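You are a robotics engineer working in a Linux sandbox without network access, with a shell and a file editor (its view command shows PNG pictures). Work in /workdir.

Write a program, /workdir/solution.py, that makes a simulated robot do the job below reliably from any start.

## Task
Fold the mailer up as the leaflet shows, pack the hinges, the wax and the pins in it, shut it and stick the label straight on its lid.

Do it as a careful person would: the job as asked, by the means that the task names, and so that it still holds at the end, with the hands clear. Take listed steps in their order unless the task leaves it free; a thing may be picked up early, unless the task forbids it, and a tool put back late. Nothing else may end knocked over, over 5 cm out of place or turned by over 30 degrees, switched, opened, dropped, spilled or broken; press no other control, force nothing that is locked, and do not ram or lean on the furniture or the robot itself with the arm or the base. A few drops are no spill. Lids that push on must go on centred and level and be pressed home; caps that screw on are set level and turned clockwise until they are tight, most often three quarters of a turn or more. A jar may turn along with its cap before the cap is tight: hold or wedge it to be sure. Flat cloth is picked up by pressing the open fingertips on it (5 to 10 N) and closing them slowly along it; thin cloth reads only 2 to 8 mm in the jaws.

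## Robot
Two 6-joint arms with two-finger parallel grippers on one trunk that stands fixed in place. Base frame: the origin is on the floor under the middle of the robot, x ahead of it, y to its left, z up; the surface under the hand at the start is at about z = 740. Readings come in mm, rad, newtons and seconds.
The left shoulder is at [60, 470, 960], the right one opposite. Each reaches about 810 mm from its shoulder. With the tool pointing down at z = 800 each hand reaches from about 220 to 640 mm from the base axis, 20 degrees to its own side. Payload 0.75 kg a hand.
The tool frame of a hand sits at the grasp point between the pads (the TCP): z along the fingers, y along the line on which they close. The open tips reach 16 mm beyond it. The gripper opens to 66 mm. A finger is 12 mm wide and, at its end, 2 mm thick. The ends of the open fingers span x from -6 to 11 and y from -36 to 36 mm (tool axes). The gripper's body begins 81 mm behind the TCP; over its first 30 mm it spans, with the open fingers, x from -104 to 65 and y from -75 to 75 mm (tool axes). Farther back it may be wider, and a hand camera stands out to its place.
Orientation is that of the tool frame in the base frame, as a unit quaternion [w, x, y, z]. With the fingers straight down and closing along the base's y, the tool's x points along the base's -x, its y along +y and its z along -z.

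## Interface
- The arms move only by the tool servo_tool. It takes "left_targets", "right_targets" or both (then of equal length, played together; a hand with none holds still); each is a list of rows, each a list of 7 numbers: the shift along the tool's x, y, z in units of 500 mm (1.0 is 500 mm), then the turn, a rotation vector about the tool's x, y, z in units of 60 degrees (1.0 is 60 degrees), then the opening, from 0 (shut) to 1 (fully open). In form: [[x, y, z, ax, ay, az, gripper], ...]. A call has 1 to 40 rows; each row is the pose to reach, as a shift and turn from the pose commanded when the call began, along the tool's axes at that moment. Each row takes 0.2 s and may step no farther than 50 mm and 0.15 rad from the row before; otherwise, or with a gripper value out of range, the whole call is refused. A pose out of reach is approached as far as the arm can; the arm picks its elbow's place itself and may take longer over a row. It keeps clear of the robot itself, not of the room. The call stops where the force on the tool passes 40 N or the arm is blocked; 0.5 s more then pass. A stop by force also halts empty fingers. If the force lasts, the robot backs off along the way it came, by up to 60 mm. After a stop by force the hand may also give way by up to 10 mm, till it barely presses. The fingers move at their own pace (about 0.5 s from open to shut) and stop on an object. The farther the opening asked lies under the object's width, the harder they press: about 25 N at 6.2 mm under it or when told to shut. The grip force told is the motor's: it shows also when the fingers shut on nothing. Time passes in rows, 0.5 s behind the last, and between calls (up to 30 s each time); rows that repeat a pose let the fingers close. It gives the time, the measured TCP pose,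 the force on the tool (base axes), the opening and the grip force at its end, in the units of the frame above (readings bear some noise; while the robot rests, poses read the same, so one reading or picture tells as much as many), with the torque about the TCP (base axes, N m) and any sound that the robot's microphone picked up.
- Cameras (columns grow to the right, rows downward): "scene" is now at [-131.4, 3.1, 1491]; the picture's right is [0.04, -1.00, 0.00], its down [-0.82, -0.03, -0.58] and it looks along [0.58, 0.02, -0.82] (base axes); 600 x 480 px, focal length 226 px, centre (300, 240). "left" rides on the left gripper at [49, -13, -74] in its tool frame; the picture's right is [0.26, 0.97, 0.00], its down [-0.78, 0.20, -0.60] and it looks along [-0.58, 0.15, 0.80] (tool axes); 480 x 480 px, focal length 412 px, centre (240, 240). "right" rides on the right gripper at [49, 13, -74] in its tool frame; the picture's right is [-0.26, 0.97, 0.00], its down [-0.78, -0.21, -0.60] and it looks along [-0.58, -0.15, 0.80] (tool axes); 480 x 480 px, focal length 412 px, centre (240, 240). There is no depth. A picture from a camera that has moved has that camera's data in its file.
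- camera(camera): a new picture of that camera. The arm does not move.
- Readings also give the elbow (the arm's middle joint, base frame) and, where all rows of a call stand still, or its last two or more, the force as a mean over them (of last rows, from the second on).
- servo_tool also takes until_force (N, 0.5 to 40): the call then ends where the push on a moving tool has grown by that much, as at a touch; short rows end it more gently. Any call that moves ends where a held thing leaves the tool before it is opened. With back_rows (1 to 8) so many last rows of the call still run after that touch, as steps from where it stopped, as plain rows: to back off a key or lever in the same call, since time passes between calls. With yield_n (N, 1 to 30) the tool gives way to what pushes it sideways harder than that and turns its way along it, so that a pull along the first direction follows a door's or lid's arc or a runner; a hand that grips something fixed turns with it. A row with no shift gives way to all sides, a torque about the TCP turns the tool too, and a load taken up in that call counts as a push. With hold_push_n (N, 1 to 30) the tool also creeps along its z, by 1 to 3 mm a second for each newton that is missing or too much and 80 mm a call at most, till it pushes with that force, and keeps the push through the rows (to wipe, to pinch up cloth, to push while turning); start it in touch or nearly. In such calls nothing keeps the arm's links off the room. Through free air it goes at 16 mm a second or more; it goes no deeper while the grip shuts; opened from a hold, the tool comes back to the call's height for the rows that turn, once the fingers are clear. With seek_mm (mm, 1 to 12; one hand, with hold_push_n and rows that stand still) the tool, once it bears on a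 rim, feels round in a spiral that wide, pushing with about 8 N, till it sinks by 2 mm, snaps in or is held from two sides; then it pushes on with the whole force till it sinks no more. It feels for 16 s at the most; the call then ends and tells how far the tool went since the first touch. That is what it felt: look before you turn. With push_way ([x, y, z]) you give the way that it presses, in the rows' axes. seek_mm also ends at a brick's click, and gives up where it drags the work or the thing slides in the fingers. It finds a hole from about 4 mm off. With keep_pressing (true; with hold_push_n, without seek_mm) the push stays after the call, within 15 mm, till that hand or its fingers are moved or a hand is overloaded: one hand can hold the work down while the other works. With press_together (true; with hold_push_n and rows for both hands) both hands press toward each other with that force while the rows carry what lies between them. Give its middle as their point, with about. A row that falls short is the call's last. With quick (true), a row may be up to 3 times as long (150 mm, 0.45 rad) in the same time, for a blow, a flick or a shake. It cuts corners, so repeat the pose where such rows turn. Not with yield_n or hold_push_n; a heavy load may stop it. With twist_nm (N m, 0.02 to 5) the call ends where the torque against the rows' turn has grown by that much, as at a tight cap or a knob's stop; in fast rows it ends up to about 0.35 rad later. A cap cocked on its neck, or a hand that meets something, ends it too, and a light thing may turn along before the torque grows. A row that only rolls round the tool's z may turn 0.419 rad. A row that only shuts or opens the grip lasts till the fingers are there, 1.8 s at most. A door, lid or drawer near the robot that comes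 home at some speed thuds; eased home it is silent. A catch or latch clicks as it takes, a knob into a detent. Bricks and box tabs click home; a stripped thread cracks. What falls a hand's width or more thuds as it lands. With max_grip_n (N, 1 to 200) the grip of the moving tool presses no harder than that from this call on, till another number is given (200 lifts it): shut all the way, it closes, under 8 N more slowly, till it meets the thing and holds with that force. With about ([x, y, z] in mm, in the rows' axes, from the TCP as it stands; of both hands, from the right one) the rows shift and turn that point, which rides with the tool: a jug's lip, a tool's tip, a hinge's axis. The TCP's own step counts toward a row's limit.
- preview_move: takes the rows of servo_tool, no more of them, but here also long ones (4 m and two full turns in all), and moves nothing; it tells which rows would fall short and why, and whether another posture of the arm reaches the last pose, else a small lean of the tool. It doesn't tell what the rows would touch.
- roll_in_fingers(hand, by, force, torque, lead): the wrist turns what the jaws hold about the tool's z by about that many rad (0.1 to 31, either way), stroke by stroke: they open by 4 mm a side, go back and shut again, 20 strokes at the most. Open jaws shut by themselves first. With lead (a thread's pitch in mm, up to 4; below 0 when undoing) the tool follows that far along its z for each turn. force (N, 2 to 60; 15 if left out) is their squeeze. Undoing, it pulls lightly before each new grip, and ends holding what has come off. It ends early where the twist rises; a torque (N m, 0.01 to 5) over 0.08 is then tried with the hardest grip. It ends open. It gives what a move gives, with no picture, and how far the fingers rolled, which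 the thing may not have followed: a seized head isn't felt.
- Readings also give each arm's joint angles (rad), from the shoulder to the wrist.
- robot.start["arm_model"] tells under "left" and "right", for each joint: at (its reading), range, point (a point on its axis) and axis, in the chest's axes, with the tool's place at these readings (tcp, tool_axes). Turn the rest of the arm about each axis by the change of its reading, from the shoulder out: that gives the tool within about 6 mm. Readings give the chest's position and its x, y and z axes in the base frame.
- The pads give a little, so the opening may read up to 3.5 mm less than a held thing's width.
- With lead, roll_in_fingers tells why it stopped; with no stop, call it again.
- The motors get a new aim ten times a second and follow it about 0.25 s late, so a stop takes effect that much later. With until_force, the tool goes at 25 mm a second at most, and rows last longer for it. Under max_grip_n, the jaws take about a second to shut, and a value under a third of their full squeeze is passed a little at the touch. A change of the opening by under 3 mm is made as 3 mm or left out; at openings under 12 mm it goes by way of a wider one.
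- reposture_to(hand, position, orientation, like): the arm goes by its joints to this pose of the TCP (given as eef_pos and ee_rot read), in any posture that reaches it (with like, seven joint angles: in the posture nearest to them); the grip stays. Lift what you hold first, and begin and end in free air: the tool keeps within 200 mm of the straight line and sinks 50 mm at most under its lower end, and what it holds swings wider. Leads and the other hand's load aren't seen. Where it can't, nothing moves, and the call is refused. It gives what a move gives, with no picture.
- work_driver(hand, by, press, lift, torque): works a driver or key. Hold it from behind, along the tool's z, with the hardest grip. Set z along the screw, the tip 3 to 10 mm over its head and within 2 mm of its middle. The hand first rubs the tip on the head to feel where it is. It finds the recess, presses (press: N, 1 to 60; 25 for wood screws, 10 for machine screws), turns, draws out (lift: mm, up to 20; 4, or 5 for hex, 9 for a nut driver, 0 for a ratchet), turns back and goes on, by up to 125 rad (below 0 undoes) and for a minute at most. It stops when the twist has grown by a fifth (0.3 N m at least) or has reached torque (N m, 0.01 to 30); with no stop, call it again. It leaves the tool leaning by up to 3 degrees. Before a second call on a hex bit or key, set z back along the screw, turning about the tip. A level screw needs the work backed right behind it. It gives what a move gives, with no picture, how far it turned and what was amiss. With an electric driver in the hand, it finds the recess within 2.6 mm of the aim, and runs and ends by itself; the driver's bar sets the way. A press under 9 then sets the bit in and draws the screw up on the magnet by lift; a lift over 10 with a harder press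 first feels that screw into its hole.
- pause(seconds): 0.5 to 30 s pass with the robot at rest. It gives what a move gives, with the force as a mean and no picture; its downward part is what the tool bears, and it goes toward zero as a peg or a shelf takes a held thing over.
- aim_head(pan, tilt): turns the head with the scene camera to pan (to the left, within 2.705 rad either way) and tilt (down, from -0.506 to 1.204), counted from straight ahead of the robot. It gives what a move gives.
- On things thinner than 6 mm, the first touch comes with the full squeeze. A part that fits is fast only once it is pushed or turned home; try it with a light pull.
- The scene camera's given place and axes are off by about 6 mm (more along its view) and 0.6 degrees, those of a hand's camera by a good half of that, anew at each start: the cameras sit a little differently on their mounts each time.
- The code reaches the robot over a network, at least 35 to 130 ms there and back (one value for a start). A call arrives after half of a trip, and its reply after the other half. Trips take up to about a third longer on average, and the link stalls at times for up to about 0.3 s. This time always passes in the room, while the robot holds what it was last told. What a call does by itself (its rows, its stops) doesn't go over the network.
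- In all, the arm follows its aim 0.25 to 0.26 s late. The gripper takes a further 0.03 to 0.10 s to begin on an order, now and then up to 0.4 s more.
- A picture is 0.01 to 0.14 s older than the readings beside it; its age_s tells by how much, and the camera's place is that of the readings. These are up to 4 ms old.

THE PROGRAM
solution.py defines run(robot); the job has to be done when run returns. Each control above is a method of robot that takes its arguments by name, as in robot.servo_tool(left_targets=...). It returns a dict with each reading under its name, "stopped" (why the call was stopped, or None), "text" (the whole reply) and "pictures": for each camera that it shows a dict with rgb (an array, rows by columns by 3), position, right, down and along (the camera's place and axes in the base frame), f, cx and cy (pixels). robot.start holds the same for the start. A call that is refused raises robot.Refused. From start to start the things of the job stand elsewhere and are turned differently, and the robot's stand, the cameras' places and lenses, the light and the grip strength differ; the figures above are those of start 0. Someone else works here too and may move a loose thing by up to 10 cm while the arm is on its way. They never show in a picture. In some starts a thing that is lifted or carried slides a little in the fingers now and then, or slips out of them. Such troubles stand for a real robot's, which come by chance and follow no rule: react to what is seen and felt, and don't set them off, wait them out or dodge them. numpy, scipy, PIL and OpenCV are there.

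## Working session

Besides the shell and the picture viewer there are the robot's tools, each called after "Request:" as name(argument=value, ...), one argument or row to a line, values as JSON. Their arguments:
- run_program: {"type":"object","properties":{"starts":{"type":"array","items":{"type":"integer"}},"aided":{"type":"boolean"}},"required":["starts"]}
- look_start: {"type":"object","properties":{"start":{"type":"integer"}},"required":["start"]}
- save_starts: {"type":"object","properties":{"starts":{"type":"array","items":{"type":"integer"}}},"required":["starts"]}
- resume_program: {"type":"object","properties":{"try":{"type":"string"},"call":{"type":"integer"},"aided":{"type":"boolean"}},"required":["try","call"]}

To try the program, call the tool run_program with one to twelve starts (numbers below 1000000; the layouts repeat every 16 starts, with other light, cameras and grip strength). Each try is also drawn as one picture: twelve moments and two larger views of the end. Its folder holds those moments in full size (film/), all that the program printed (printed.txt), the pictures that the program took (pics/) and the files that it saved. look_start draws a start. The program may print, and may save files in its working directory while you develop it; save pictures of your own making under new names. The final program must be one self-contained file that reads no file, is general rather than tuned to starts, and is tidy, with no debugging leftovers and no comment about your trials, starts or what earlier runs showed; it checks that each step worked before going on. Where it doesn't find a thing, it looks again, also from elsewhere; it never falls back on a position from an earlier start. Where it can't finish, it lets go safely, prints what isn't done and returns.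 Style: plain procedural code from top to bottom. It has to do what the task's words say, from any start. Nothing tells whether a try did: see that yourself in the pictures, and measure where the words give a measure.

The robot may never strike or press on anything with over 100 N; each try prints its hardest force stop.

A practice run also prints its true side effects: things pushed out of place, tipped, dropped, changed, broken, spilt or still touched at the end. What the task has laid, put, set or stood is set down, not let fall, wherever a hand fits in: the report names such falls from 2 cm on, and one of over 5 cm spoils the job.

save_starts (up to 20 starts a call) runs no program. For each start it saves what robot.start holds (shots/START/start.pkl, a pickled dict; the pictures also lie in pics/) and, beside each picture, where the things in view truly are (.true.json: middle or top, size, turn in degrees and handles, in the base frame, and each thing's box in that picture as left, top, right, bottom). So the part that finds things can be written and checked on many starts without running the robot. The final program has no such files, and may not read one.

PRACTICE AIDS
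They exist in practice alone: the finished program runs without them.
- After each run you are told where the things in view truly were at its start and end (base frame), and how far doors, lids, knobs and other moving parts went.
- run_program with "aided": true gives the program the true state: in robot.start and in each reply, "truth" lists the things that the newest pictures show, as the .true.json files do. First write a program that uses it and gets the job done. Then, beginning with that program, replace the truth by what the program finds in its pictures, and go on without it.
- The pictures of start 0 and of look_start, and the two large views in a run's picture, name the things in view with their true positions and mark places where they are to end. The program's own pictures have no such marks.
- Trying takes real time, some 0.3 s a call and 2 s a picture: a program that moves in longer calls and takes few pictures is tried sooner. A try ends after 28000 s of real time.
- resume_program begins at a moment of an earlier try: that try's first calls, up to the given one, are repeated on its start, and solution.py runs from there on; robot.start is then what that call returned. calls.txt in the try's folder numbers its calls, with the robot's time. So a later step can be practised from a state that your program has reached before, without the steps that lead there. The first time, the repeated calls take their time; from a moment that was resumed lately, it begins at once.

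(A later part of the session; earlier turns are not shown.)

```bash
cd /workdir; cat dev/p6_*.py dev/p5_*.py
```

```text
AZIMUTH = {'front': -90, 'tuck': 90, '-': 180, '+': 0}
ROLLS = (90, -90)


def pad(R, toward, width=66.0):
    """The tip of the finger that lies toward a direction."""
    return np.array([2.0, np.sign(R[:, 1] @ toward) * width / 2, 16.0])


def polar(radius, degrees, across=0.0):
    z = (radius + 1j * across) * np.exp(1j * np.radians(degrees))
    return np.array([z.real, z.imag])


def by_crease(panel, along):
    """A function that gives the point so far out and up from a crease that lies flat, in the mailer's frame."""
    _, point, way, _ = PANELS[panel]
    start = np.array([point[0] + along * abs(way[1]), point[1] + along * abs(way[0]), 0.0])
    return lambda out, up: start + out * np.array([*way, 0.0]) + up * UP


def pinch_ways(panel):
    """One fingertip on the card inside the crease, the other beyond the flap's edge; then the hand tips over."""
    azimuth, ways = AZIMUTH.get(panel, AZIMUTH.get(panel[-1])), []
    for along in {'front': (-70, -30, 30, 70), 'tuck': (-45, 0, 45)}.get(panel, (-5,)):
        foot = by_crease(panel, along)(PANELS[panel][3] - 61.5, 1.5)
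        for roll in ROLLS:
            poses = [lean(azimuth, elevation, roll) for elevation in (87, 107, 125)]
            if poses[0][1, 0] > -0.5:
                ways.append([at(foot, R, pad(poses[0], -rot_z(np.radians(azimuth))[:, 0]), push=-20 * UP) for R in poses])
    return ways


def scoop(point, edge, depth):
    """The fingertip comes down beside a lifted edge and slips under it."""
    return [(point(out, up), point(-force, 0) - point(0, 0)) for out, up, force in ((edge + 14, 10, 0), (edge + 4, 3, 0), (edge - depth, 3, 0.7))]


def by_lower_finger(place, push, R, width):
    return at(place, R, pad(R, -UP, width), width / 66, push)


def behind(point, lengths, angles, force):
    """The place at the back of the last of a chain of panels, and a push square to that panel."""
    place = sum(polar(length, angle) for length, angle in zip(lengths, angles)) + polar(0, angles[-1], -3.5)
    return point(*place), point(*polar(0, angles[-1], force)) - point(0, 0)


def front_ways(s):
    """The push also goes sideways, toward the holding hand, so that the mailer does not turn about it."""
    point, (edge, height) = by_crease('front', 32 * s), polar(55, S['box']['front'])
    path = [(*stage, 44) for stage in scoop(point, edge, np.clip(0.8 * height - 2, 7, 16))]
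    for r, angle, force, width in ((40, 34, 2, 44), (41, 50, 3, 44), (43, 70, 4, 30), (43, 95, 4, 0), (43, 120, 5, 0), (44, 137, 5, 0), (45, 149, 6, 0), (45, 158, 6, 0)):
        place, push = behind(point, [r], [angle], force)
        path.append((place, push - [0.45 * s * push[1], 0, 0], width))
    return [[by_lower_finger(place, push, lean(swing * s - 90, 46, -90 * s), width) for place, push, width in path] for swing in (25, 40, 12)]


def back_ways():
    """One stroke raises wall and lid by the tuck flap; a second one goes in under the lid and folds the wall itself."""
    point, (edge, height) = by_crease('back', 0), sum(map(polar, (55, 104.5, 48.5), np.cumsum([S['box'][k] for k in ('back', 'lid', 'tuck')])))
    first = scoop(point, edge, np.clip(0.8 * height - 2, 7, 22))
    first += [behind(point, (55, 104.5, reach), angles, 1) for reach, *angles in ((35, 5, 9, 34), (32, 13, 22, 51), (29, 29, 43, 76), (28, 49, 65, 98), (28, 69, 88, 122), (28, 88, 108, 142))]
    off_flap, under_lid = ([(point(*place), np.zeros(3)) for place in places] for places in (((40, 188), (160, 175), (220, 110)), ((212, 50), (125, 26), (60, 26))))
    second = under_lid + [behind(point, [r], [a], force) for r, a, force in ((40, 60, 2), (44, 90, 5), (46, 110, 5), (46, 128, 6), (47, 144, 8), (47, 157, 10))]
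    return [[by_lower_finger(*stage, lean(azimuth, elevation, roll), width) for path, elevation, width in ((first + off_flap, 45, 44), (second, 38, 0)) for stage in path]
            for roll in ROLLS for azimuth in (90, 70, 110)]


def hold_ways(spots, width=0.0, height=1.5):
    """Fingertips on the card at (u, v), with the hand at an azimuth and elevation, in one of some rolls."""
    ways = []
    for u, v, azimuth, elevation, rolls in spots:
        for roll in rolls:
            R = lean(azimuth, elevation, roll)
            lowest = np.array([8.0 if R[2, 0] < -0.05 else -4.0 if R[2, 0] > 0.05 else 2.0, -2 * np.sign(np.round(R[2, 1], 1)), 16.0])
            ways.append([at([u, v, height], R, lowest, width / 66)])
    return ways


def middle_job():
    """The blank lies where the right hand gets well over it."""
    return [hold_ways([(0, 50, azimuth, 66, (0,)) for azimuth in range(0, 360, 30)], 0, 40), 'right']


def back_job():
    low, high = (hold_ways([(0, -38, azimuth, elevation, ROLLS) for azimuth in (-90, -75, -105)]) for elevation in (52, 72))
    return [back_ways(), [a + b for a, b in zip(low, high)]]


def front_job():
    return tuple([front_ways(s), hold_ways([(-25 * s, 22, 90 + swing * s, elevation, [-90 * s]) for swing, elevation in ((90, 65), (90, 70), (82, 68))])] for s in (1, -1))


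def ear_ways(ear):
    """The shut fingertips come in from the side behind an ear, and sweep it round over the floor."""
    sign, fore, now = 1 if ear[-1] == '+' else -1, 1 if ear.startswith('back') else -1, S['box'][ear]
    path = [(85, now - 12, 0), (39, now - 28, 0)] + [(37 - angle / 50, angle, 1.7) for angle in np.linspace(now + 5, 152, 7)]
    ways = []
    for roll in (90 * sign, 180, -90 * sign)[:3 if fore > 0 else 2]:
        ways.append([])
        for radius, angle, force in path:
            (out, inward), push = polar(radius, angle, -5), polar(0, angle, force)
            swing = np.interp(angle, (0, 152), (-10, 18))
            ways[-1].append(at([sign * (95 + out), fore * (54 - inward), 20], lean(90 - sign * (90 + fore * swing), 43, roll), grip=0, push=[sign * push[0], -fore * push[1], 0]))
    return ways


def side_holds(end):
    sign = 1 if end == '+' else -1
    return hold_ways([(-sign * 40, v, 90 + sign * (90 + swing), 77, (0, -90 * sign)) for v, swing in ((-10, 0), (-5, 25))])


def ear_job(ear):
    return [ear_ways(ear), side_holds(ear[-1])]


def square_ways():
    """The open fingertips on the top edges of the two ears of one end."""
    return [[at([95 * sign, 0, 50], lean(azimuth, elevation, roll), grip=1)] for sign in (-1, 1) for azimuth, elevation in ((0, 90), (0, 76), (180, 76)) for roll in (0, 180)]


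def roll_ways(end):
    """The shut fingertips nudge both ears in, then lift the side and roll it over them, till the finger's sloping face lies across its ridge."""
    point, (outer, top, inner) = by_crease('outer' + end, 24), (S['box'][panel + end] for panel in ('outer', 'top', 'inner'))
    # Angles of outer wall, top and inner wall; the fingertip's reach up the inner wall and its push; the hand's elevation.
    stages = [(5, top + 5, inner + 10, 42, 1, 48), (14, top + 12, inner + 19, 38, 1, 48), (32, top + 12, inner + 20, 31, 1, 46), (56, top + 8, inner + 14, 24, 1, 42),
              (75, 8, 28, 18, 1.5, 38), (88, 12, 34, 15, 2, 35), (90, 25, 45, 15, 4, 32), (90, 42, 52, 15, 6, 30)]
    path = [(point(out, 26) - [0, back, 0], point(-force, 0) - point(0, 0), 48) for back in (44, 4) for out, force in ((26, 0), (-5, 0.7), (26, 0))] + [(point(124, 60), np.zeros(3), 48)]
    path += [(*place, 48) for place in scoop(point, 62 + polar(52, top + inner)[0], 8)]
    path += [(*behind(point, (55, 7, stage[3]), np.cumsum(stage[:3]), stage[4]), stage[5]) for stage in stages]
    if outer + top + inner > 70:
        # A side that has sprung back is pushed by its ridge instead.
        path = [(point(*polar(55, outer) + [25, 0]), np.zeros(3), 42)] * 8
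        path += [(*behind(point, (55, 1), (a, a + 40), 3), 42 - a / 10) for a in np.linspace(min(outer, 80), 90, 5)] + [(point(-4, 58), point(-4, -6) - point(0, 0), 31)]
    path.append((point(-20, 58), point(-4, -13) - point(0, 0), 30))
    return [[at(p, lean(AZIMUTH[end], elevation, roll), grip=0, push=push) for p, push, elevation in path] for roll in ROLLS]


def squeeze_ways(end):
    """The helping hand first holds the floor. Then its lower finger pushes the inner wall down, and the upper one hooks over the ridge."""
    sign, point = 1 if end == '+' else -1, by_crease('outer' + end, -24)
    # The lower fingertip's place, the opening, and the push outward and upward.
    stages = [((-75, 78), 0, (0, 0)), ((-85, 72), 66, (0, 0)), ((-48, 70), 66, (0, 0)), ((-46, 40), 66, (0, -0.5)), ((-37, 27), 66, (1.5, -1.5)),
              ((-28, 22), 42, (1, -3)), ((-8.5, 21), 28, (0, -5))]
    R = lean(90 + sign * 90, 54, -90 * sign)
    path = [at(point(*place), R, pad(R, -UP, width), width / 66, point(*push) - point(0, 0)) for place, width, push in stages]
    return [hold_ways([(-sign * 32, -14, 90 + sign * 90, 74, [-90 * sign])])[0] + path]


def roll_job(end):
    return [roll_ways(end), squeeze_ways(end)]


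def on_card(panel, u, v, w=0.0, **angles):
    """A point of a panel in the mailer's frame, and the panel's axes, with some panels at other angles than now."""
    M, p = placed(panel, dict(at_origin(S['box']), **angles))
    return p + M @ [u, v, w] - UP * (TABLE + 1.5), M


def wing_ways(end):
    """The jaws take a wing by its upper corner and turn it about its crease. Then they go round wing and lid and squeeze the fold shut."""
    sign, wing, box, ways = 1 if end == '+' else -1, 'wing' + end, S['box'], []
    # The front fingertip out from the crease, up the blank and off the lid; the opening.
    squeeze = [(40, 234, 31, 50), (36, 178, 31, 50), (16, 178, 29, 42), (0, 178, 28, 32), (-11, 178, 26, 29), (-19, 178, 22, 24), (-24, 178, 16, 16)]
    for first_pitch in (0, 25):
        for finger in (1, -1):
            ways.append([])
            for t in np.linspace(0, 1, 7):
                p, M = on_card(wing, sign * 120, 178, lid=box['lid'] + t * (-38 - box['lid']), **{wing: box[wing] + t * (120 - box[wing])})
                pitch = np.radians(first_pitch + t * (24 - first_pitch))
                z = -M @ [sign * np.sin(pitch), np.cos(pitch), 0]
                ways[-1].append(at(p, frame(z, np.cross(finger * M[:, 2], z)), grip=0))
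            for out, v, w, width in squeeze:
                p, M = on_card('lid', sign * (87 + out), v, w, lid=-38)
                R = frame(-M[:, 1], np.cross(finger * M[:, 2], -M[:, 1]))
                ways[-1].append(at(p, R, pad(R, M[:, 2], width), width / 66))
    return ways


def wing_job(end):
    load = max([26] + [size[2] for _, size in S['items'].values()]) + 1
    return [wing_ways(end), hold_ways([(0, -12, -90, 60, [0]), (0, -10, -75, 64, [0]), (0, -10, -105, 64, [0])], 66, load)]


def tuck_job():
    """The jaws take the tuck flap by its edge and turn it about its crease; then they carry the lid forward."""
    box, ways = S['box'], []
    stages = np.vstack([np.linspace((box['lid'], box['tuck']), (-38, 108), 7), np.linspace((-25, 95), (22, 52), 5)])
    for u, pitch in ((0, 0), (-25, -30), (25, 30)):
        for finger in (1, -1):
            ways.append([])
            for lid, tuck in stages:
                p, M = on_card('tuck', u, 242, lid=lid, tuck=tuck)
                z = -M @ [np.sin(np.radians(pitch)), np.cos(np.radians(pitch)), 0]
                ways[-1].append(at(p, frame(z, np.cross(finger * M[:, 2], z)), grip=0, push=-2 * UP))
    return [ways]


def cradle_ways():
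    """One open finger stands behind the back wall; the hand rocks about it, so that the other finger brings the lid down."""
    heel, ways = np.array([0.0, 56.5, 43.0]), []
    for finger in (1, -1):
        for tilt in (0, -20, 20, -35, 35):
            ways.append([])
            for lid in (53, 60, 66, 72, 81, 90):
                line = on_card('lid', 0, 109, -2, lid=lid)[0] + np.arange(40, 70, 0.5)[:, None] * on_card('lid', 0, 0, lid=lid)[1][:, 1] - heel
                across = unit(line[np.abs(np.linalg.norm(line, axis=1) - 66).argmin()])
                z = turn(across, tilt) @ np.cross([1, 0, 0], across)
                R = frame(z, np.cross(finger * across, z))
                ways[-1].append(at(heel, R, np.array([2 - 5 * np.sign(np.round(R[2, 0], 1)), -33.0 * finger, 16]), 1))
    return ways


def shut_job(lid=5, tuck=62):
    """The shut fingertips bear the lid down by its tuck flap. Once the other hand has the lid, they push the flap under it and behind the front wall."""
    lid = min(lid, 50)
    # Angles of lid and flap, the fingertips' place on the flap and off it, and the hand's elevation.
    stages = [(lid, tuck, 228, -24, 66 - lid / 3)] + [(a, tuck + (a - lid) / 8, 228, -3, 66 - a / 3) for a in np.linspace(lid, 50, 4)]
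    stages += [(53, tuck, 244, -9, 44), (53, max(tuck, 85), 244, -2.5, 38)] + [(a, b, v, -2.5, 36) for a, b, v in ((53, 100, 244), (53, 115, 244), (60, 114, 243), (66, 112, 240), (71, 108, 238))]
    return [[[at(on_card('tuck', 0, v, w, lid=a, tuck=b)[0], lean(azimuth, elevation, roll), grip=0) for a, b, v, w, elevation in stages]
             for azimuth in (-90, -65, -115) for roll in (0, 90, -90, 180)], cradle_ways()]


def lid_press_ways():
    path = [(on_card('lid', 0, 198, w, lid=lid)[0], -force * UP) for lid, w, force in ((66, -25, 0), (70, -2, 1), (80, -2, 4), (90, -2, 8))]
    return [[at(p, lean(azimuth, elevation, roll), grip=0, push=push) for p, push in path] for azimuth in (-90, -45, -135) for elevation in (75, 55) for roll in (0, 90, -90)]


def flap_grips(panel, u, v, pitches, **angles):
    """The jaws round the free edge of a standing panel."""
    grips = []
    for pitch in pitches:
        for finger in (1, -1):
            p, M = on_card(panel, u, v, **angles)
            z = -M @ [np.sin(np.radians(pitch)), np.sign(v) * np.cos(np.radians(pitch)), 0]
            grips.append(at(p, frame(z, np.cross(finger * M[:, 2], z)), grip=0))
    return grips


def pin_points(h, pin, places):
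    """For the mailer at each place: the shut fingertips on a point of its card, with the hand leaning toward its shoulder."""
    tips = np.c_[places[:, :2], np.full(len(places), TABLE + 3)] + rot_z(places[:, 2]) @ [*pin, 0]
    x, y, _ = (tips - shoulder(h)).T
    R, tip = rot_z(np.arctan2(y, x)) @ rot_y(-np.interp(np.hypot(x, y), (450, 650), (0.1, 0.5))) @ DOWN, np.array([8.0, 0, 16])
    return tips - R @ tip, R, 0, np.zeros(3), tip


def slide_holds(places):
    """The holds by which the mailer can be moved as it now is: their kind, each hand's way points at the places, and the strain there."""
    box, holds = S['box'], []
    if box['back'] < 20:
        pins = [(u * sign, v) for sign in (-1, 1) for u, v in [(122, -28), (118, 78), (108, 172)] + [(118, -78)] * (box['front'] < 6)]
        points = {(h, pin): pin_points(h, pin, places) for h in HANDS for pin in pins}
        strains = {key: strain(key[0], p[:, None], R[:, None]) for key, (p, R, *_) in points.items()}
        for a in [('left', pin) for pin in pins]:
            for b in [('right', pin) for pin in pins if np.hypot(*np.subtract(pin, a[1])) > 195]:
                crossed = (110 - (points[a][0] - points[b][0])[:, 1]) / 100 + 0.9
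                holds.append(('pins', {'left': points[a], 'right': points[b]}, np.max([strains[a], strains[b], crossed], 0)))
    standing, empty = box['back'] >= 20 and box['lid'] <= 80, not any(map(in_mailer, S['items'].values()))
    presses = sum(hold_ways([(0, 0, -90, 85, [0] if standing else (0, 90, 180, -90))], 66, 55 if box['lid'] > 80 else 1.5), []) * (not standing or (empty and box['lid'] < -10))
    grips = [grip for u in (-32, 32) for grip in flap_grips('front', u, -90, (0, -25, 25), front=86)] * (box['front'] > 60 and box['lid'] < -10)
    grips += flap_grips('tuck', 0, 240, (0, -30, 30)) * (standing and empty and box['back'] + box['lid'] + box['tuck'] > 35)
    for kind, (p, R, *rest) in [('fingers', press) for press in presses] + [('jaws', grip) for grip in grips]:
        M = rot_z(places[:, 2])
        points = (np.c_[places[:, :2], np.full(len(places), TABLE + 1.5)] + M @ p, M @ R, *rest)
        holds += [(kind, {h: points}, strain(h, points[0][:, None], points[1][:, None])) for h in S['trained']]
    return holds
def lean(azimuth, elevation, roll, tilt=0.0):
    """The tool with its body toward an azimuth, at an elevation; roll 0 has the camera on top; tilt tips it toward the mailer's front."""
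    back, e = rot_z(np.radians(azimuth))[:, 0], np.radians(elevation)
    return turn([1, 0, 0], tilt) @ frame(-np.cos(e) * back - np.sin(e) * UP, np.cos(e) * UP - np.sin(e) * back) @ rot_z(np.radians(roll))


def room(points, box=None):
    """Way points given in the mailer's frame (from the middle of its floor's card), as way points of the room."""
    M, origin = placed('floor', box)
    return [(origin + M @ p, M @ R, grip, M @ push, tool_point) for p, R, grip, push, tool_point in points]


def height_at(points, heights):
    column, row = np.moveaxis(np.round(cells(points)).astype(int), -1, 0)
    return heights[np.clip(row, 0, heights.shape[0] - 1), np.clip(column, 0, heights.shape[1] - 1)]


def strain(h, p, R, load=0.0, heights=True):
    """For runs of poses (along the last axis): how near they come to the arm's limits. Under 1 they are in easy reach and clear of things."""
    q = ik(h, p, R) - S['cal'][h][:6]
    wrist = p - 200 * R[..., 2] - shoulder(h)
    over = [(np.hypot(wrist[..., 0], wrist[..., 1]) - 500) / (80 + 0.25 * np.minimum(wrist[..., 2] + 15, 0)), (np.linalg.norm(wrist, axis=-1) - 530) / 60,
            (q[..., 2] - 2.3) / 0.5, (np.abs(q[..., 3]) - 1.5) / 1.2, (q[..., 4] - 1.6) / 0.45, (0.8 - q[..., 4]) / 0.55, (np.abs(q[..., 5]) - 2.2) / 0.65]
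    over.append(load * np.abs(np.cross(wrist, R[..., 2])[..., 2]) / np.hypot(wrist[..., 0], wrist[..., 1]) / 8)
    body = p[..., None, :] + np.vstack([BODY, TIP]) @ R.swapaxes(-1, -2)
    things = height_at(body, S['bulk'])
    things = things * (heights | (things > 40))
    hits = ((things > 0) & (body[..., 2] < TABLE + 1.1 * things + 6)) | ((body[..., 0] < 200) & (body[..., 2] < 858))
    tips = [body[..., -1, :] + side * (np.asarray(load) > 0)[..., None] * R[..., 1] for side in (-42, 42)]
    off_table = (body[..., -1, 2] < TABLE + 6) & (height_at(np.array(tips), S['table']) == 0).any(0)
    worst = np.maximum(np.max(over, 0), 9 * (hits.any(-1) | off_table)).max(-1)
    return np.maximum(worst, 9 * (np.abs(np.diff(q, axis=-2)) > 2.5).any((-1, -2)))


def strain_at(h, points, places):
    """The strain of way points in the mailer's frame, with the mailer at each of the places (x, y, yaw)."""
    M, origin = rot_z(places[:, 2])[:, None], np.c_[places[:, :2], np.full(len(places), TABLE + 1.5)][:, None]
    p, R = np.array([point[0] for point in points]), np.array([point[1] for point in points])
    return strain(h, origin + (M @ p[..., None])[..., 0], M @ R, np.array([20.0 * (point[3][2] < -15) for point in points]))


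def here():
    return np.array([[S['box'][k] for k in ('x', 'y', 'yaw')]])


def other(h):
    return HANDS[h == 'left']


def best_ways(job, places):
    """A job lists, for the working hand and then for the helping one, the ways it could go. Gives, for each working hand, the strains of all ways."""
    barred, job = (other(job[-1]), job[:-1]) if job[-1] in HANDS else (None, job)
    wrists = [np.mean([p - 200 * R[:, 2] for way in ways for p, R, *_ in way], 0) for ways in job]
    apart = (rot_z(places[:, 2]) @ (wrists[0] - wrists[-1]))[:, 1]
    return {h: [np.array([strain_at(hand, way, places) for way in ways]) + 9 * ((apart * SIDE[h] < -90) | (h == barred)) for hand, ways in zip((h, other(h)), job)] for h in HANDS}


def job_strain(job, places):
    """A tuple lists jobs of which any one will do."""
    if len(places) > 2000:
        return np.concatenate([job_strain(job, part) for part in np.array_split(places, 2)])
    if isinstance(job, tuple):
        return np.min([job_strain(variant, places) for variant in job], 0)
    return np.min([np.max([part.min(0) for part in parts], 0) for parts in best_ways(job, places).values()], 0)


def choose(job):
    """The working hand and the easiest way for each hand, with the mailer where it is."""
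    job = min(job, key=lambda variant: job_strain(variant, here())[0]) if isinstance(job, tuple) else job
    table = best_ways(job, here())
    h = min(HANDS, key=lambda hand: max(part.min() for part in table[hand]))
    return [h] + [ways[part.argmin()] for ways, part in zip(job, table[h])]


GRID = np.stack(np.meshgrid(np.arange(245, 530, 15.0), np.arange(-105, 316, 15.0), np.radians(np.arange(-180, 180, 7.5)), indexing='ij'), -1)


def gap(a, b):
    """How far two places of the mailer are apart, in steps of the grid."""
    return np.hypot(np.linalg.norm((a - b)[..., :2], axis=-1) / 15, wrap((a - b)[..., 2]) / np.radians(7.5))


def crowding(places):
    """For the mailer at each place: 0 where it is free, 1 where it would nudge a small box, more where it may not go."""
    points = np.vstack([rims(at_origin(S['box']))[0][::5], [(u, v, TABLE) for u in (-104, 104) for v in (-60, 60)]])
    points = points @ rot_z(places[:, 2]).swapaxes(1, 2) + np.c_[places[:, :2], np.zeros(len(places))][:, None]
    things = height_at(points, S['heights'])
    things = np.where(points[..., 2] < TABLE + things + 8, things, 0).max(1)
    on_table = height_at(points[:, -4:], S['table']).all(1)
    return np.where((things > 40) | (points[..., 0] < np.where(points[..., 2] > TABLE + 60, 210, 140)).any(1) | ~on_table, 100, things > 0)


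def route(jobs, later, also):
    """A way over the table to a place where one of the jobs and all in also can be done with ease; more jobs and the later ones are a gain."""
    places, shape = GRID.reshape(-1, 3), GRID.shape[:3]
    toll = 1 + 12 * np.array([crowding(row.reshape(-1, 3)) for row in GRID]).reshape(shape)
    steps = [step for step in np.ndindex(3, 3, 3) if step != (1, 1, 1)]

    def neighbours(values, outside):
        padded = np.pad(np.pad(values, ((1, 1), (1, 1), (0, 0)), constant_values=outside), ((0, 0), (0, 0), (1, 1)), 'wrap')
        return np.array([padded[i:, j:, k:][:shape[0], :shape[1], :shape[2]] for i, j, k in steps])

    grips, turning = 0, np.array([k != 1 for _, _, k in steps])[:, None, None, None]
    for kind, _, strains in slide_holds(GRID[toll < 100]):
        grip = np.zeros(shape, np.float32)
        grip[toll < 100] = np.clip((0.95 - strains) / 0.3, 0, 1)
        grips = grips + np.minimum(grip, neighbours(grip, 0)) * ((kind != 'fingers') | ~turning)
    prices = (toll + 0.6 / (grips + 0.002)) * np.linalg.norm(np.array(steps) - 1, axis=1)[:, None, None, None]
    cost = np.where(gap(GRID, here()[0]) < 1.1, 0, np.inf)
    for _ in range(70):
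        options = neighbours(cost, np.inf) + prices
        cost = np.minimum(cost, options.min(0))
    came = np.argmin(options, 0)
    open_places = np.flatnonzero((toll.ravel() < 100) & (cost.ravel() < 2500))
    strains = np.array([job_strain(job, places[open_places]) for job in jobs])
    open_places, strains = open_places[strains.min(0) < 0.93], strains[:, strains.min(0) < 0.93]
    if not len(open_places):
        raise Failed('there is no free place on the table for the next step')
    worst = np.max([strains.min(0)] + [np.minimum(job_strain(job, places[open_places]), 2) for job in also], 0)
    score, going = cost.ravel()[open_places] * 0.5 + 10 * (toll.ravel()[open_places] > 1) + 40 * worst ** 2 + 100 * (worst > 0.93) - 14 * (strains < 0.75).sum(0), 1
    for job in later:
        going = np.minimum(going, np.clip((0.95 - job_strain(job, places[open_places])) / 0.25, 0, 1))
        score -= 12 * going
    node, path = np.array(np.unravel_index(open_places[score.argmin()], cost.shape)), []
    while not path or cost[last] > 0:
        last = tuple(node)
        path.insert(0, GRID[last])
        node = (node + steps[came[last]] - 1) % cost.shape
```

```bash
cd /workdir; cat dev/p8_*.py
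```

```text
def with_push(point, push):
    return (*point[:3], np.asarray(push, float), point[4])


def with_grip(point, width):
    return (*point[:2], width / 66, *point[3:])


def shifted(point, shift):
    return (point[0] + shift, *point[1:])


def backed(point, distance):
    return shifted(point, -distance * point[1][:, 2])


def press_on(h, point, force=12):
    travel(h, shifted(point, 60 * UP), shifted(point, 10 * UP))
    settle(h)
    move(h, point, with_push(point, -force * UP), step=5)


def lift_off(*hands, height=90):
    """Takes the push off where the hands have got to, and lifts them."""
    poses = {h: true_fk(h, joints(h)) for h in hands}
    together({h: [at(p + lift * UP, R, np.zeros(3)) for lift in (4, height)] for h, (p, R) in poses.items()}, 20)


def plan_slide(path, failures):
    """The hold that takes the mailer farthest along the path, and each hand's way points. Holds that have failed count for less."""
    best, turned = (0,), np.abs(wrap(path[:, 2] - path[0, 2])) > 0.15
    for number, (kind, hands, strains) in enumerate(slide_holds(path)):
        jumps = np.max([np.abs(np.diff(ik(h, p, R), axis=0, prepend=ik(h, p[:1], R[:1]))).max(1) for h, (p, R, *_) in hands.items()], 0)
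        n = np.argmax(np.r_[(strains > 0.99) | (jumps > 2) | (turned & (kind == 'fingers')), True])
        ways = {h: [(p[k], R[k], *rest) for k in range(n)] for h, (p, R, *rest) in hands.items()}
        best = max(best, ((n - 1) * 0.3 ** (failures.count(number) + (kind == 'fingers') / 2), -strains[:n].max(initial=0), number, kind, ways), key=lambda option: option[:2])
    if best[0] <= 0:
        raise Failed('no hand can slide the mailer on')
    return best[2:]


def drag(ways):
    """Fingertips press on the card and pull it along."""
    for h in HANDS:
        press_on(h, ways[h][0]) if h in ways else park(h)
    pulls = {h: [with_push(b, 5.5 * (b[0] - a[0]) / max(np.linalg.norm(b[0] - a[0]), 8) - 12 * UP) for a, b in zip(way, way[1:])] for h, way in ways.items()}
    count = len(next(iter(pulls.values())))
    for k in range(0, count - 1, 4):
        together({h: pull[k:min(k + 4, count - 1)] for h, pull in pulls.items()})
    follow({h: pull[-1:] for h, pull in pulls.items()}, 5)


def carry_along(h, points):
    """The jaws take a standing panel by its edge and draw the mailer along."""
    park(other(h))
    travel(h, with_grip(backed(points[0], 45), 44), with_grip(points[0], 44))
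    settle(h)
    jaws(h, 0, 15)
    move(h, *points[1:], step=12)
    settle(h)
    jaws(h, 44)
    move(h, with_grip(backed(points[-1], 40), 44))


def slide(path, failures):
    """Slides the mailer along the path, as far as one hold will take it. Tells whether that was all the way."""
    path = np.vstack([here(), path[min(len(path) - 1, 1):]])
    number, kind, ways = plan_slide(path, failures)
    (h, points), bumped = next(iter(ways.items())), False
    try:
        carry_along(h, points) if kind == 'jaws' else drag(ways)
    except Bumped:
        bumped = True
    p, R = true_fk(h, joints(h))
    reached = np.argmin([np.linalg.norm(p - p1) + 100 * np.linalg.norm(logm(R.T @ R1)) for p1, R1, *_ in points]) if bumped else len(points) - 1
    S['box'].update(zip(('x', 'y', 'yaw'), path[reached]))
    back_out() if bumped else lift_off(*ways)
    locate()
    if gap(here()[0], path[len(points) - 1]) > 0.6 * gap(path[0], path[len(points) - 1]):
        failures.append(number)
    return len(points) == len(path)


def bring(jobs, later=(), also=()):
    """Sees to it that the mailer lies where one of the jobs can be done, and those in also. Gives that job's number."""
    there, failures = True, []
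    for slides in range(16):
        strains = [job_strain(job, here())[0] for job in jobs]
        if max([min(strains)] + [job_strain(job, here())[0] for job in also if slides < 8]) < (0.93 if there else 0.6):
            return int(np.argmin(strains))
        for h in HANDS:
            park(h)
        map_things(look('scene'))
        path = route(jobs, later, also)
        if len(path) < 3 and min(strains) < 0.93:
            return int(np.argmin(strains))
        there = slide(path, failures)
    raise Failed('the mailer could not be brought to a place for the next step')


def work(what, left, action, tries=4, needed=True):
    """Goes at a step, with a new look after each go, till nothing of it is left."""
    for _ in range(tries):
        parts = left()
        if not parts:
            return
        try:
            action(parts)
        except (Bumped, S['robot'].Refused):
            back_out()
        locate()
    if needed and left():
        raise Failed(what)


def under(angle, *panels):
    return [panel for panel in panels if S['box'][panel] < angle]


def lying(*flaps):
    """Those of the flaps whose free edge lies too low for a fingertip to get under it."""
    heights = rims(S['box'])[0][:, 2] - TABLE
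    return [flap for flap in flaps if heights[RIM_OWNER == flap].max() < 11]


def pinch_up(flaps):
    """Pinches a flat flap's edge against the card, and tips the hand so that the edge lifts and stays a little raised."""
    flap = flaps[bring([[pinch_ways(flap)] for flap in flaps], {'tuck': [back_job()], 'front': [front_job()]}.get(flaps[0], [ear_job('back ear' + end) for end in '-+']))]
    h, way = choose([pinch_ways(flap)])
    (p, R0, _, _, tip), _, (_, R1, _, _, _) = room(way)
    foot, spin = p + R0 @ tip, logm(R0.T @ R1) / 38

    def tipped(degrees, width, grip, force=20):
        return at(foot, R0 @ expm(spin * degrees), tip * [1, width / 66, 1], grip / 66, -force * UP)

    park(other(h))
    travel(h, shifted(tipped(0, 66, 66, 0), 7 * UP))
    settle(h)
    move(h, tipped(0, 66, 66, 0), tipped(0, 66, 66, 6), step=4)
    jaws(h, 58, 25)
    foot = where(h, tip * [1, 58 / 66, 1]) * [1, 1, 0] + foot * UP
    S['aim'][h] = joints(h)
    move(h, tipped(0, 58, 58, 6), tipped(0, 58, 58))
    S['trim'][h] = (S['aim'][h] - joints(h)) * [0, 0, 0, 1, 0, 0]
    jaws(h, 50, 10)
    w = S['reply'][h + '_gripper_width'] + 1.5
    move(h, *[tipped(a, w, w - 8) for a in (1, 2, 3, 4, 6, 9, 13, 17)], tipped(23, w - 1, w - 8), tipped(38, w - 2, w - 8, 16))
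    held = S['reply'][h + '_gripper_force'] > 2.5
    wait(6 if held else 0.5)
    move(h, tipped(38, w - 2, w + 2, 6))
    S['trim'][h] = np.zeros(6)
    lift_off(h, height=60)
    S['box'][flap] = 18.0 * held


def lift_flaps(*flaps):
    work('a flap would not lift off the table', lambda: lying(*flaps), pinch_up, 3 + 2 * len(flaps))


def follow(ways, most):
    """Takes hands through their way points against springy loads: what a hand falls short, it makes up by pushing, up to a force."""
    extra, stages = {h: np.zeros(3) for h in ways}, list(zip(*ways.values()))
    for k, goals in enumerate(stages):
        for _ in range(5 if k == len(stages) - 1 else 2):
            together({h: [with_push(goal, goal[3] + extra[h])] for h, goal in zip(ways, goals)})
            worst = 0
            for h, (p, R, _, _, tip) in zip(ways, goals):
                short, J = p + R @ tip - where(h, tip), jacobian(h, S['aim'][h], tip)[:3]
                short[2] *= short[2] > 0 or where(h, tip)[2] > TABLE + 10
                short -= np.clip(short, -1.2, 1.2)
                push = extra[h] + 800 * np.linalg.solve(J / STIFFNESS @ J.T, short)
                extra[h], worst = push * most / max(np.linalg.norm(push), most), max(worst, np.linalg.norm(short))
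            if worst < (1.5 if k == len(stages) - 1 else 4):
                break


def stroke(h, points, most=5):
    follow({h: points}, most)


def take_up(job):
    """The other hand holds the mailer down, and the working hand goes to the beginning of its way."""
    h, way, holder = choose(job)
    points, holder = room(way), room(holder)
    park(h)
    press_on(other(h), holder[0], 15)
    travel(h, shifted(points[0], 15 * UP), points[0])
    settle(h)
    return h, points, holder


def draw_back(h, *points):
    move(h, *[with_push(point, (0, 0, 0)) for point in points], step=15)
    park(h)
    lift_off(other(h))


def fold_back(_):
    """Folds the back wall well past upright, since card springs back; the holding hand meanwhile bends the lid out of the way."""
    lift_flaps('tuck')
    bring([back_job()], [[pinch_ways('front')], front_job()])
    raised = S['box']['back'] > 17
    h, points, holder = take_up([[way[12 * raised:] for way in back_ways()], back_job()[1]])
    if not raised:
        stroke(h, points[1:9])
        wait(6)
        move(h, *points[9:13], step=18)
    move(h, *points[-8:-6], step=12)
    stroke(h, points[-6:], 10)
    move(other(h), with_push(holder[1], -12 * UP), step=8)
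    wait(8)
    draw_back(h, points[-4], points[-7], points[-8])
    S['box'].update({'back': 86.0, 'lid': -35.0})


def fold_front(_):
    lift_flaps('front')
    bring([front_job()])
    h, points, _ = take_up(front_job())
    stroke(h, points[1:], 10)
    wait(8)
    draw_back(h, points[7], points[6], shifted(points[6], 25 * crease('front')[1]))
    S['box']['front'] = 90.0


def fold_ear(ears):
    ready = [ear for ear in ears if ear.startswith('back') or 'back ear' + ear[-1] not in ears]
    ear = ready[bring([ear_job(ear) for ear in ready], [ear_job(ear) for ear in ears if ear not in ready] + [roll_job('-'), roll_job('+')])]
    h, points, _ = take_up(ear_job(ear))
    stroke(h, points[1:], 4)
    wait(8)
    draw_back(h, points[6], points[5], points[3])
    S['box'].update({ear: 88.0, ear.split()[0]: 79.0})


def square_up(_):
    """Draws the ears of one end together, which sets the front and back walls upright."""
    bring([[square_ways()]])
    h, way = choose([square_ways()])
    park(other(h))
    press_on(h, room(way)[0], 10)
    jaws(h, 36, 10)
    lift_off(h)
    S['box'].update(front=85.0, back=85.0)


def unrolled():
    return [end for end in '-+' if S['box']['outer' + end] < 78 or S['box']['top' + end] + S['box']['inner' + end] < 155]


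def roll_side(ends):
    """One hand rolls the side over and pins it by its ridge; the other squeezes the inner wall upright; then the ridge is pressed till the tabs click."""
    lift_flaps(*['inner' + end for end in ends])
    if len(ends) == 2:
        bring([roll_job(end) for end in ends], also=[[square_ways()]])
        work('the walls lean out', lambda: under(84, 'front', 'back'), square_up, 1, needed=False)
    end = ends[bring([roll_job(end) for end in ends], [pack_job()] * (len(ends) == 1))]
    h, points, helper = take_up(roll_job(end))
    g, ridge, inward, clicks = other(h), points[-1], -crease('outer' + end)[1], S['clicks']
    move(h, *points[1:8], step=12)
    settle(h)
    stroke(h, points[8:-1])
    move(h, ridge, step=9)
    lift_off(g, height=15)
    move(g, *helper[1:4], max_grip_n=15)
    settle(g)
    for point in helper[4:7]:
        move(g, point, step=9)
    move(h, with_push(shifted(ridge, 14 * UP), (0, 0, 0)), step=5)
    move(g, with_grip(helper[7], 18), step=5, max_grip_n=30)
    jaws(g, 0, 30)
    jaws(g, 15, 6)
    move(h, with_push(ridge, (0, 0, 0)), step=3)
    for force in range(8, 27, 2):
        move(h, with_push(ridge, inward - force * UP), step=5)
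        if S['clicks'] >= clicks + 2 or S['reply'][h + '_force'][2] > 31:
            break
    jaws(g, 50)
    lift_off(g, height=60)
    lift_off(h, height=40)
    park(g)
    if S['clicks'] > clicks:
        S['box'].update({panel + end: 89.0 for panel in ('outer', 'top', 'inner', 'front ear', 'back ear')}, front=88.0, back=88.0)
    else:
        S['box'].update({'outer' + end: 45.0, 'top' + end: 45.0, 'inner' + end: 45.0})


def turn_flap(h, points):
    """Takes a flap of the lid in the jaws, turns it through the way points and holds it there for a while."""
    travel(h, with_push(with_grip(backed(points[0], 50), 48), 0 * UP), with_push(with_grip(points[0], 48), 0 * UP))
    settle(h)
    jaws(h, 0, 20)
    stroke(h, points[1:])
    wait(3)


def fold_wing(wings):
    wing = wings[bring([wing_job(wing[-1]) for wing in wings], [tuck_job(), shut_job(), label_job()])]
    h, way, holder = choose(wing_job(wing[-1]))
    points = room(way)
    park(h)
    press_on(other(h), room(holder)[0])
    turn_flap(h, points[:7])
    move(h, points[5], points[4], step=12)
    jaws(h, 24)
    move(h, with_grip(backed(points[4], 55), 24), with_grip(points[7], 24), points[7], points[8], step=15)
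    settle(h)
    stroke(h, points[9:])
    wait(5)
    move(h, *points[12:8:-1], step=6)
    draw_back(h, points[8], points[7])
    S['box'][wing] = 87.0


def fold_tuck(_):
    """The last step at which the mailer can still be moved, so its place has to suit those that follow."""
    bring([tuck_job()], also=[shut_job(), label_job()] if S['box']['lid'] < -10 else [])
    h, way = choose(tuck_job())
    points = room(way)
    park(other(h))
    turn_flap(h, points[:7])
    stroke(h, points[7:])
    move(h, with_push(points[-1], 0 * UP))
    jaws(h, 30)
    move(h, with_push(with_grip(backed(points[-1], 55), 30), 0 * UP))
    S['box'].update(lid=2.0, tuck=60.0)


def tuck_in(_):
    """One hand holds the lid half shut while the other bends the flap under it; then the lid is rocked down with the flap behind the front wall."""
    h, way, cradle = choose(shut_job(S['box']['lid'], S['box']['tuck']))
    g, points, cradle = other(h), room(way), room(cradle)
    park(h)
    travel(g, backed(cradle[0], 110))
    travel(h, points[0])
    settle(h)
    stroke(h, points[1:5])
    move(g, backed(cradle[0], 12), step=12)
    settle(g)
    move(g, cradle[0], step=4)
    move(h, points[5], step=6)
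    follow({h: points[6:9], g: cradle[:1] * 3}, 14)
    follow({h: [with_push(point, S['push'][h]) for point in points[9:]], g: [with_push(point, S['push'][g]) for point in cradle[1:4]]}, 10)
    together({h: [with_push(backed(points[-1], 40), 0 * UP)], g: [with_push(cradle[3], S['push'][g] * UP)]})
    stroke(g, [with_push(point, S['push'][g]) for point in cradle[4:]], 10)
    move(g, backed(cradle[-1], 30))
    park(g)
    S['box'].update(lid=86.0, tuck=88.0)


def press_lid():
    h, way = choose([lid_press_ways()])
    points = room(way)
    park(other(h))
    travel(h, points[0])
    settle(h)
    stroke(h, points[1:], 12)
    lift_off(h)
    S['box'].update(lid=91.0, tuck=88.0)
```

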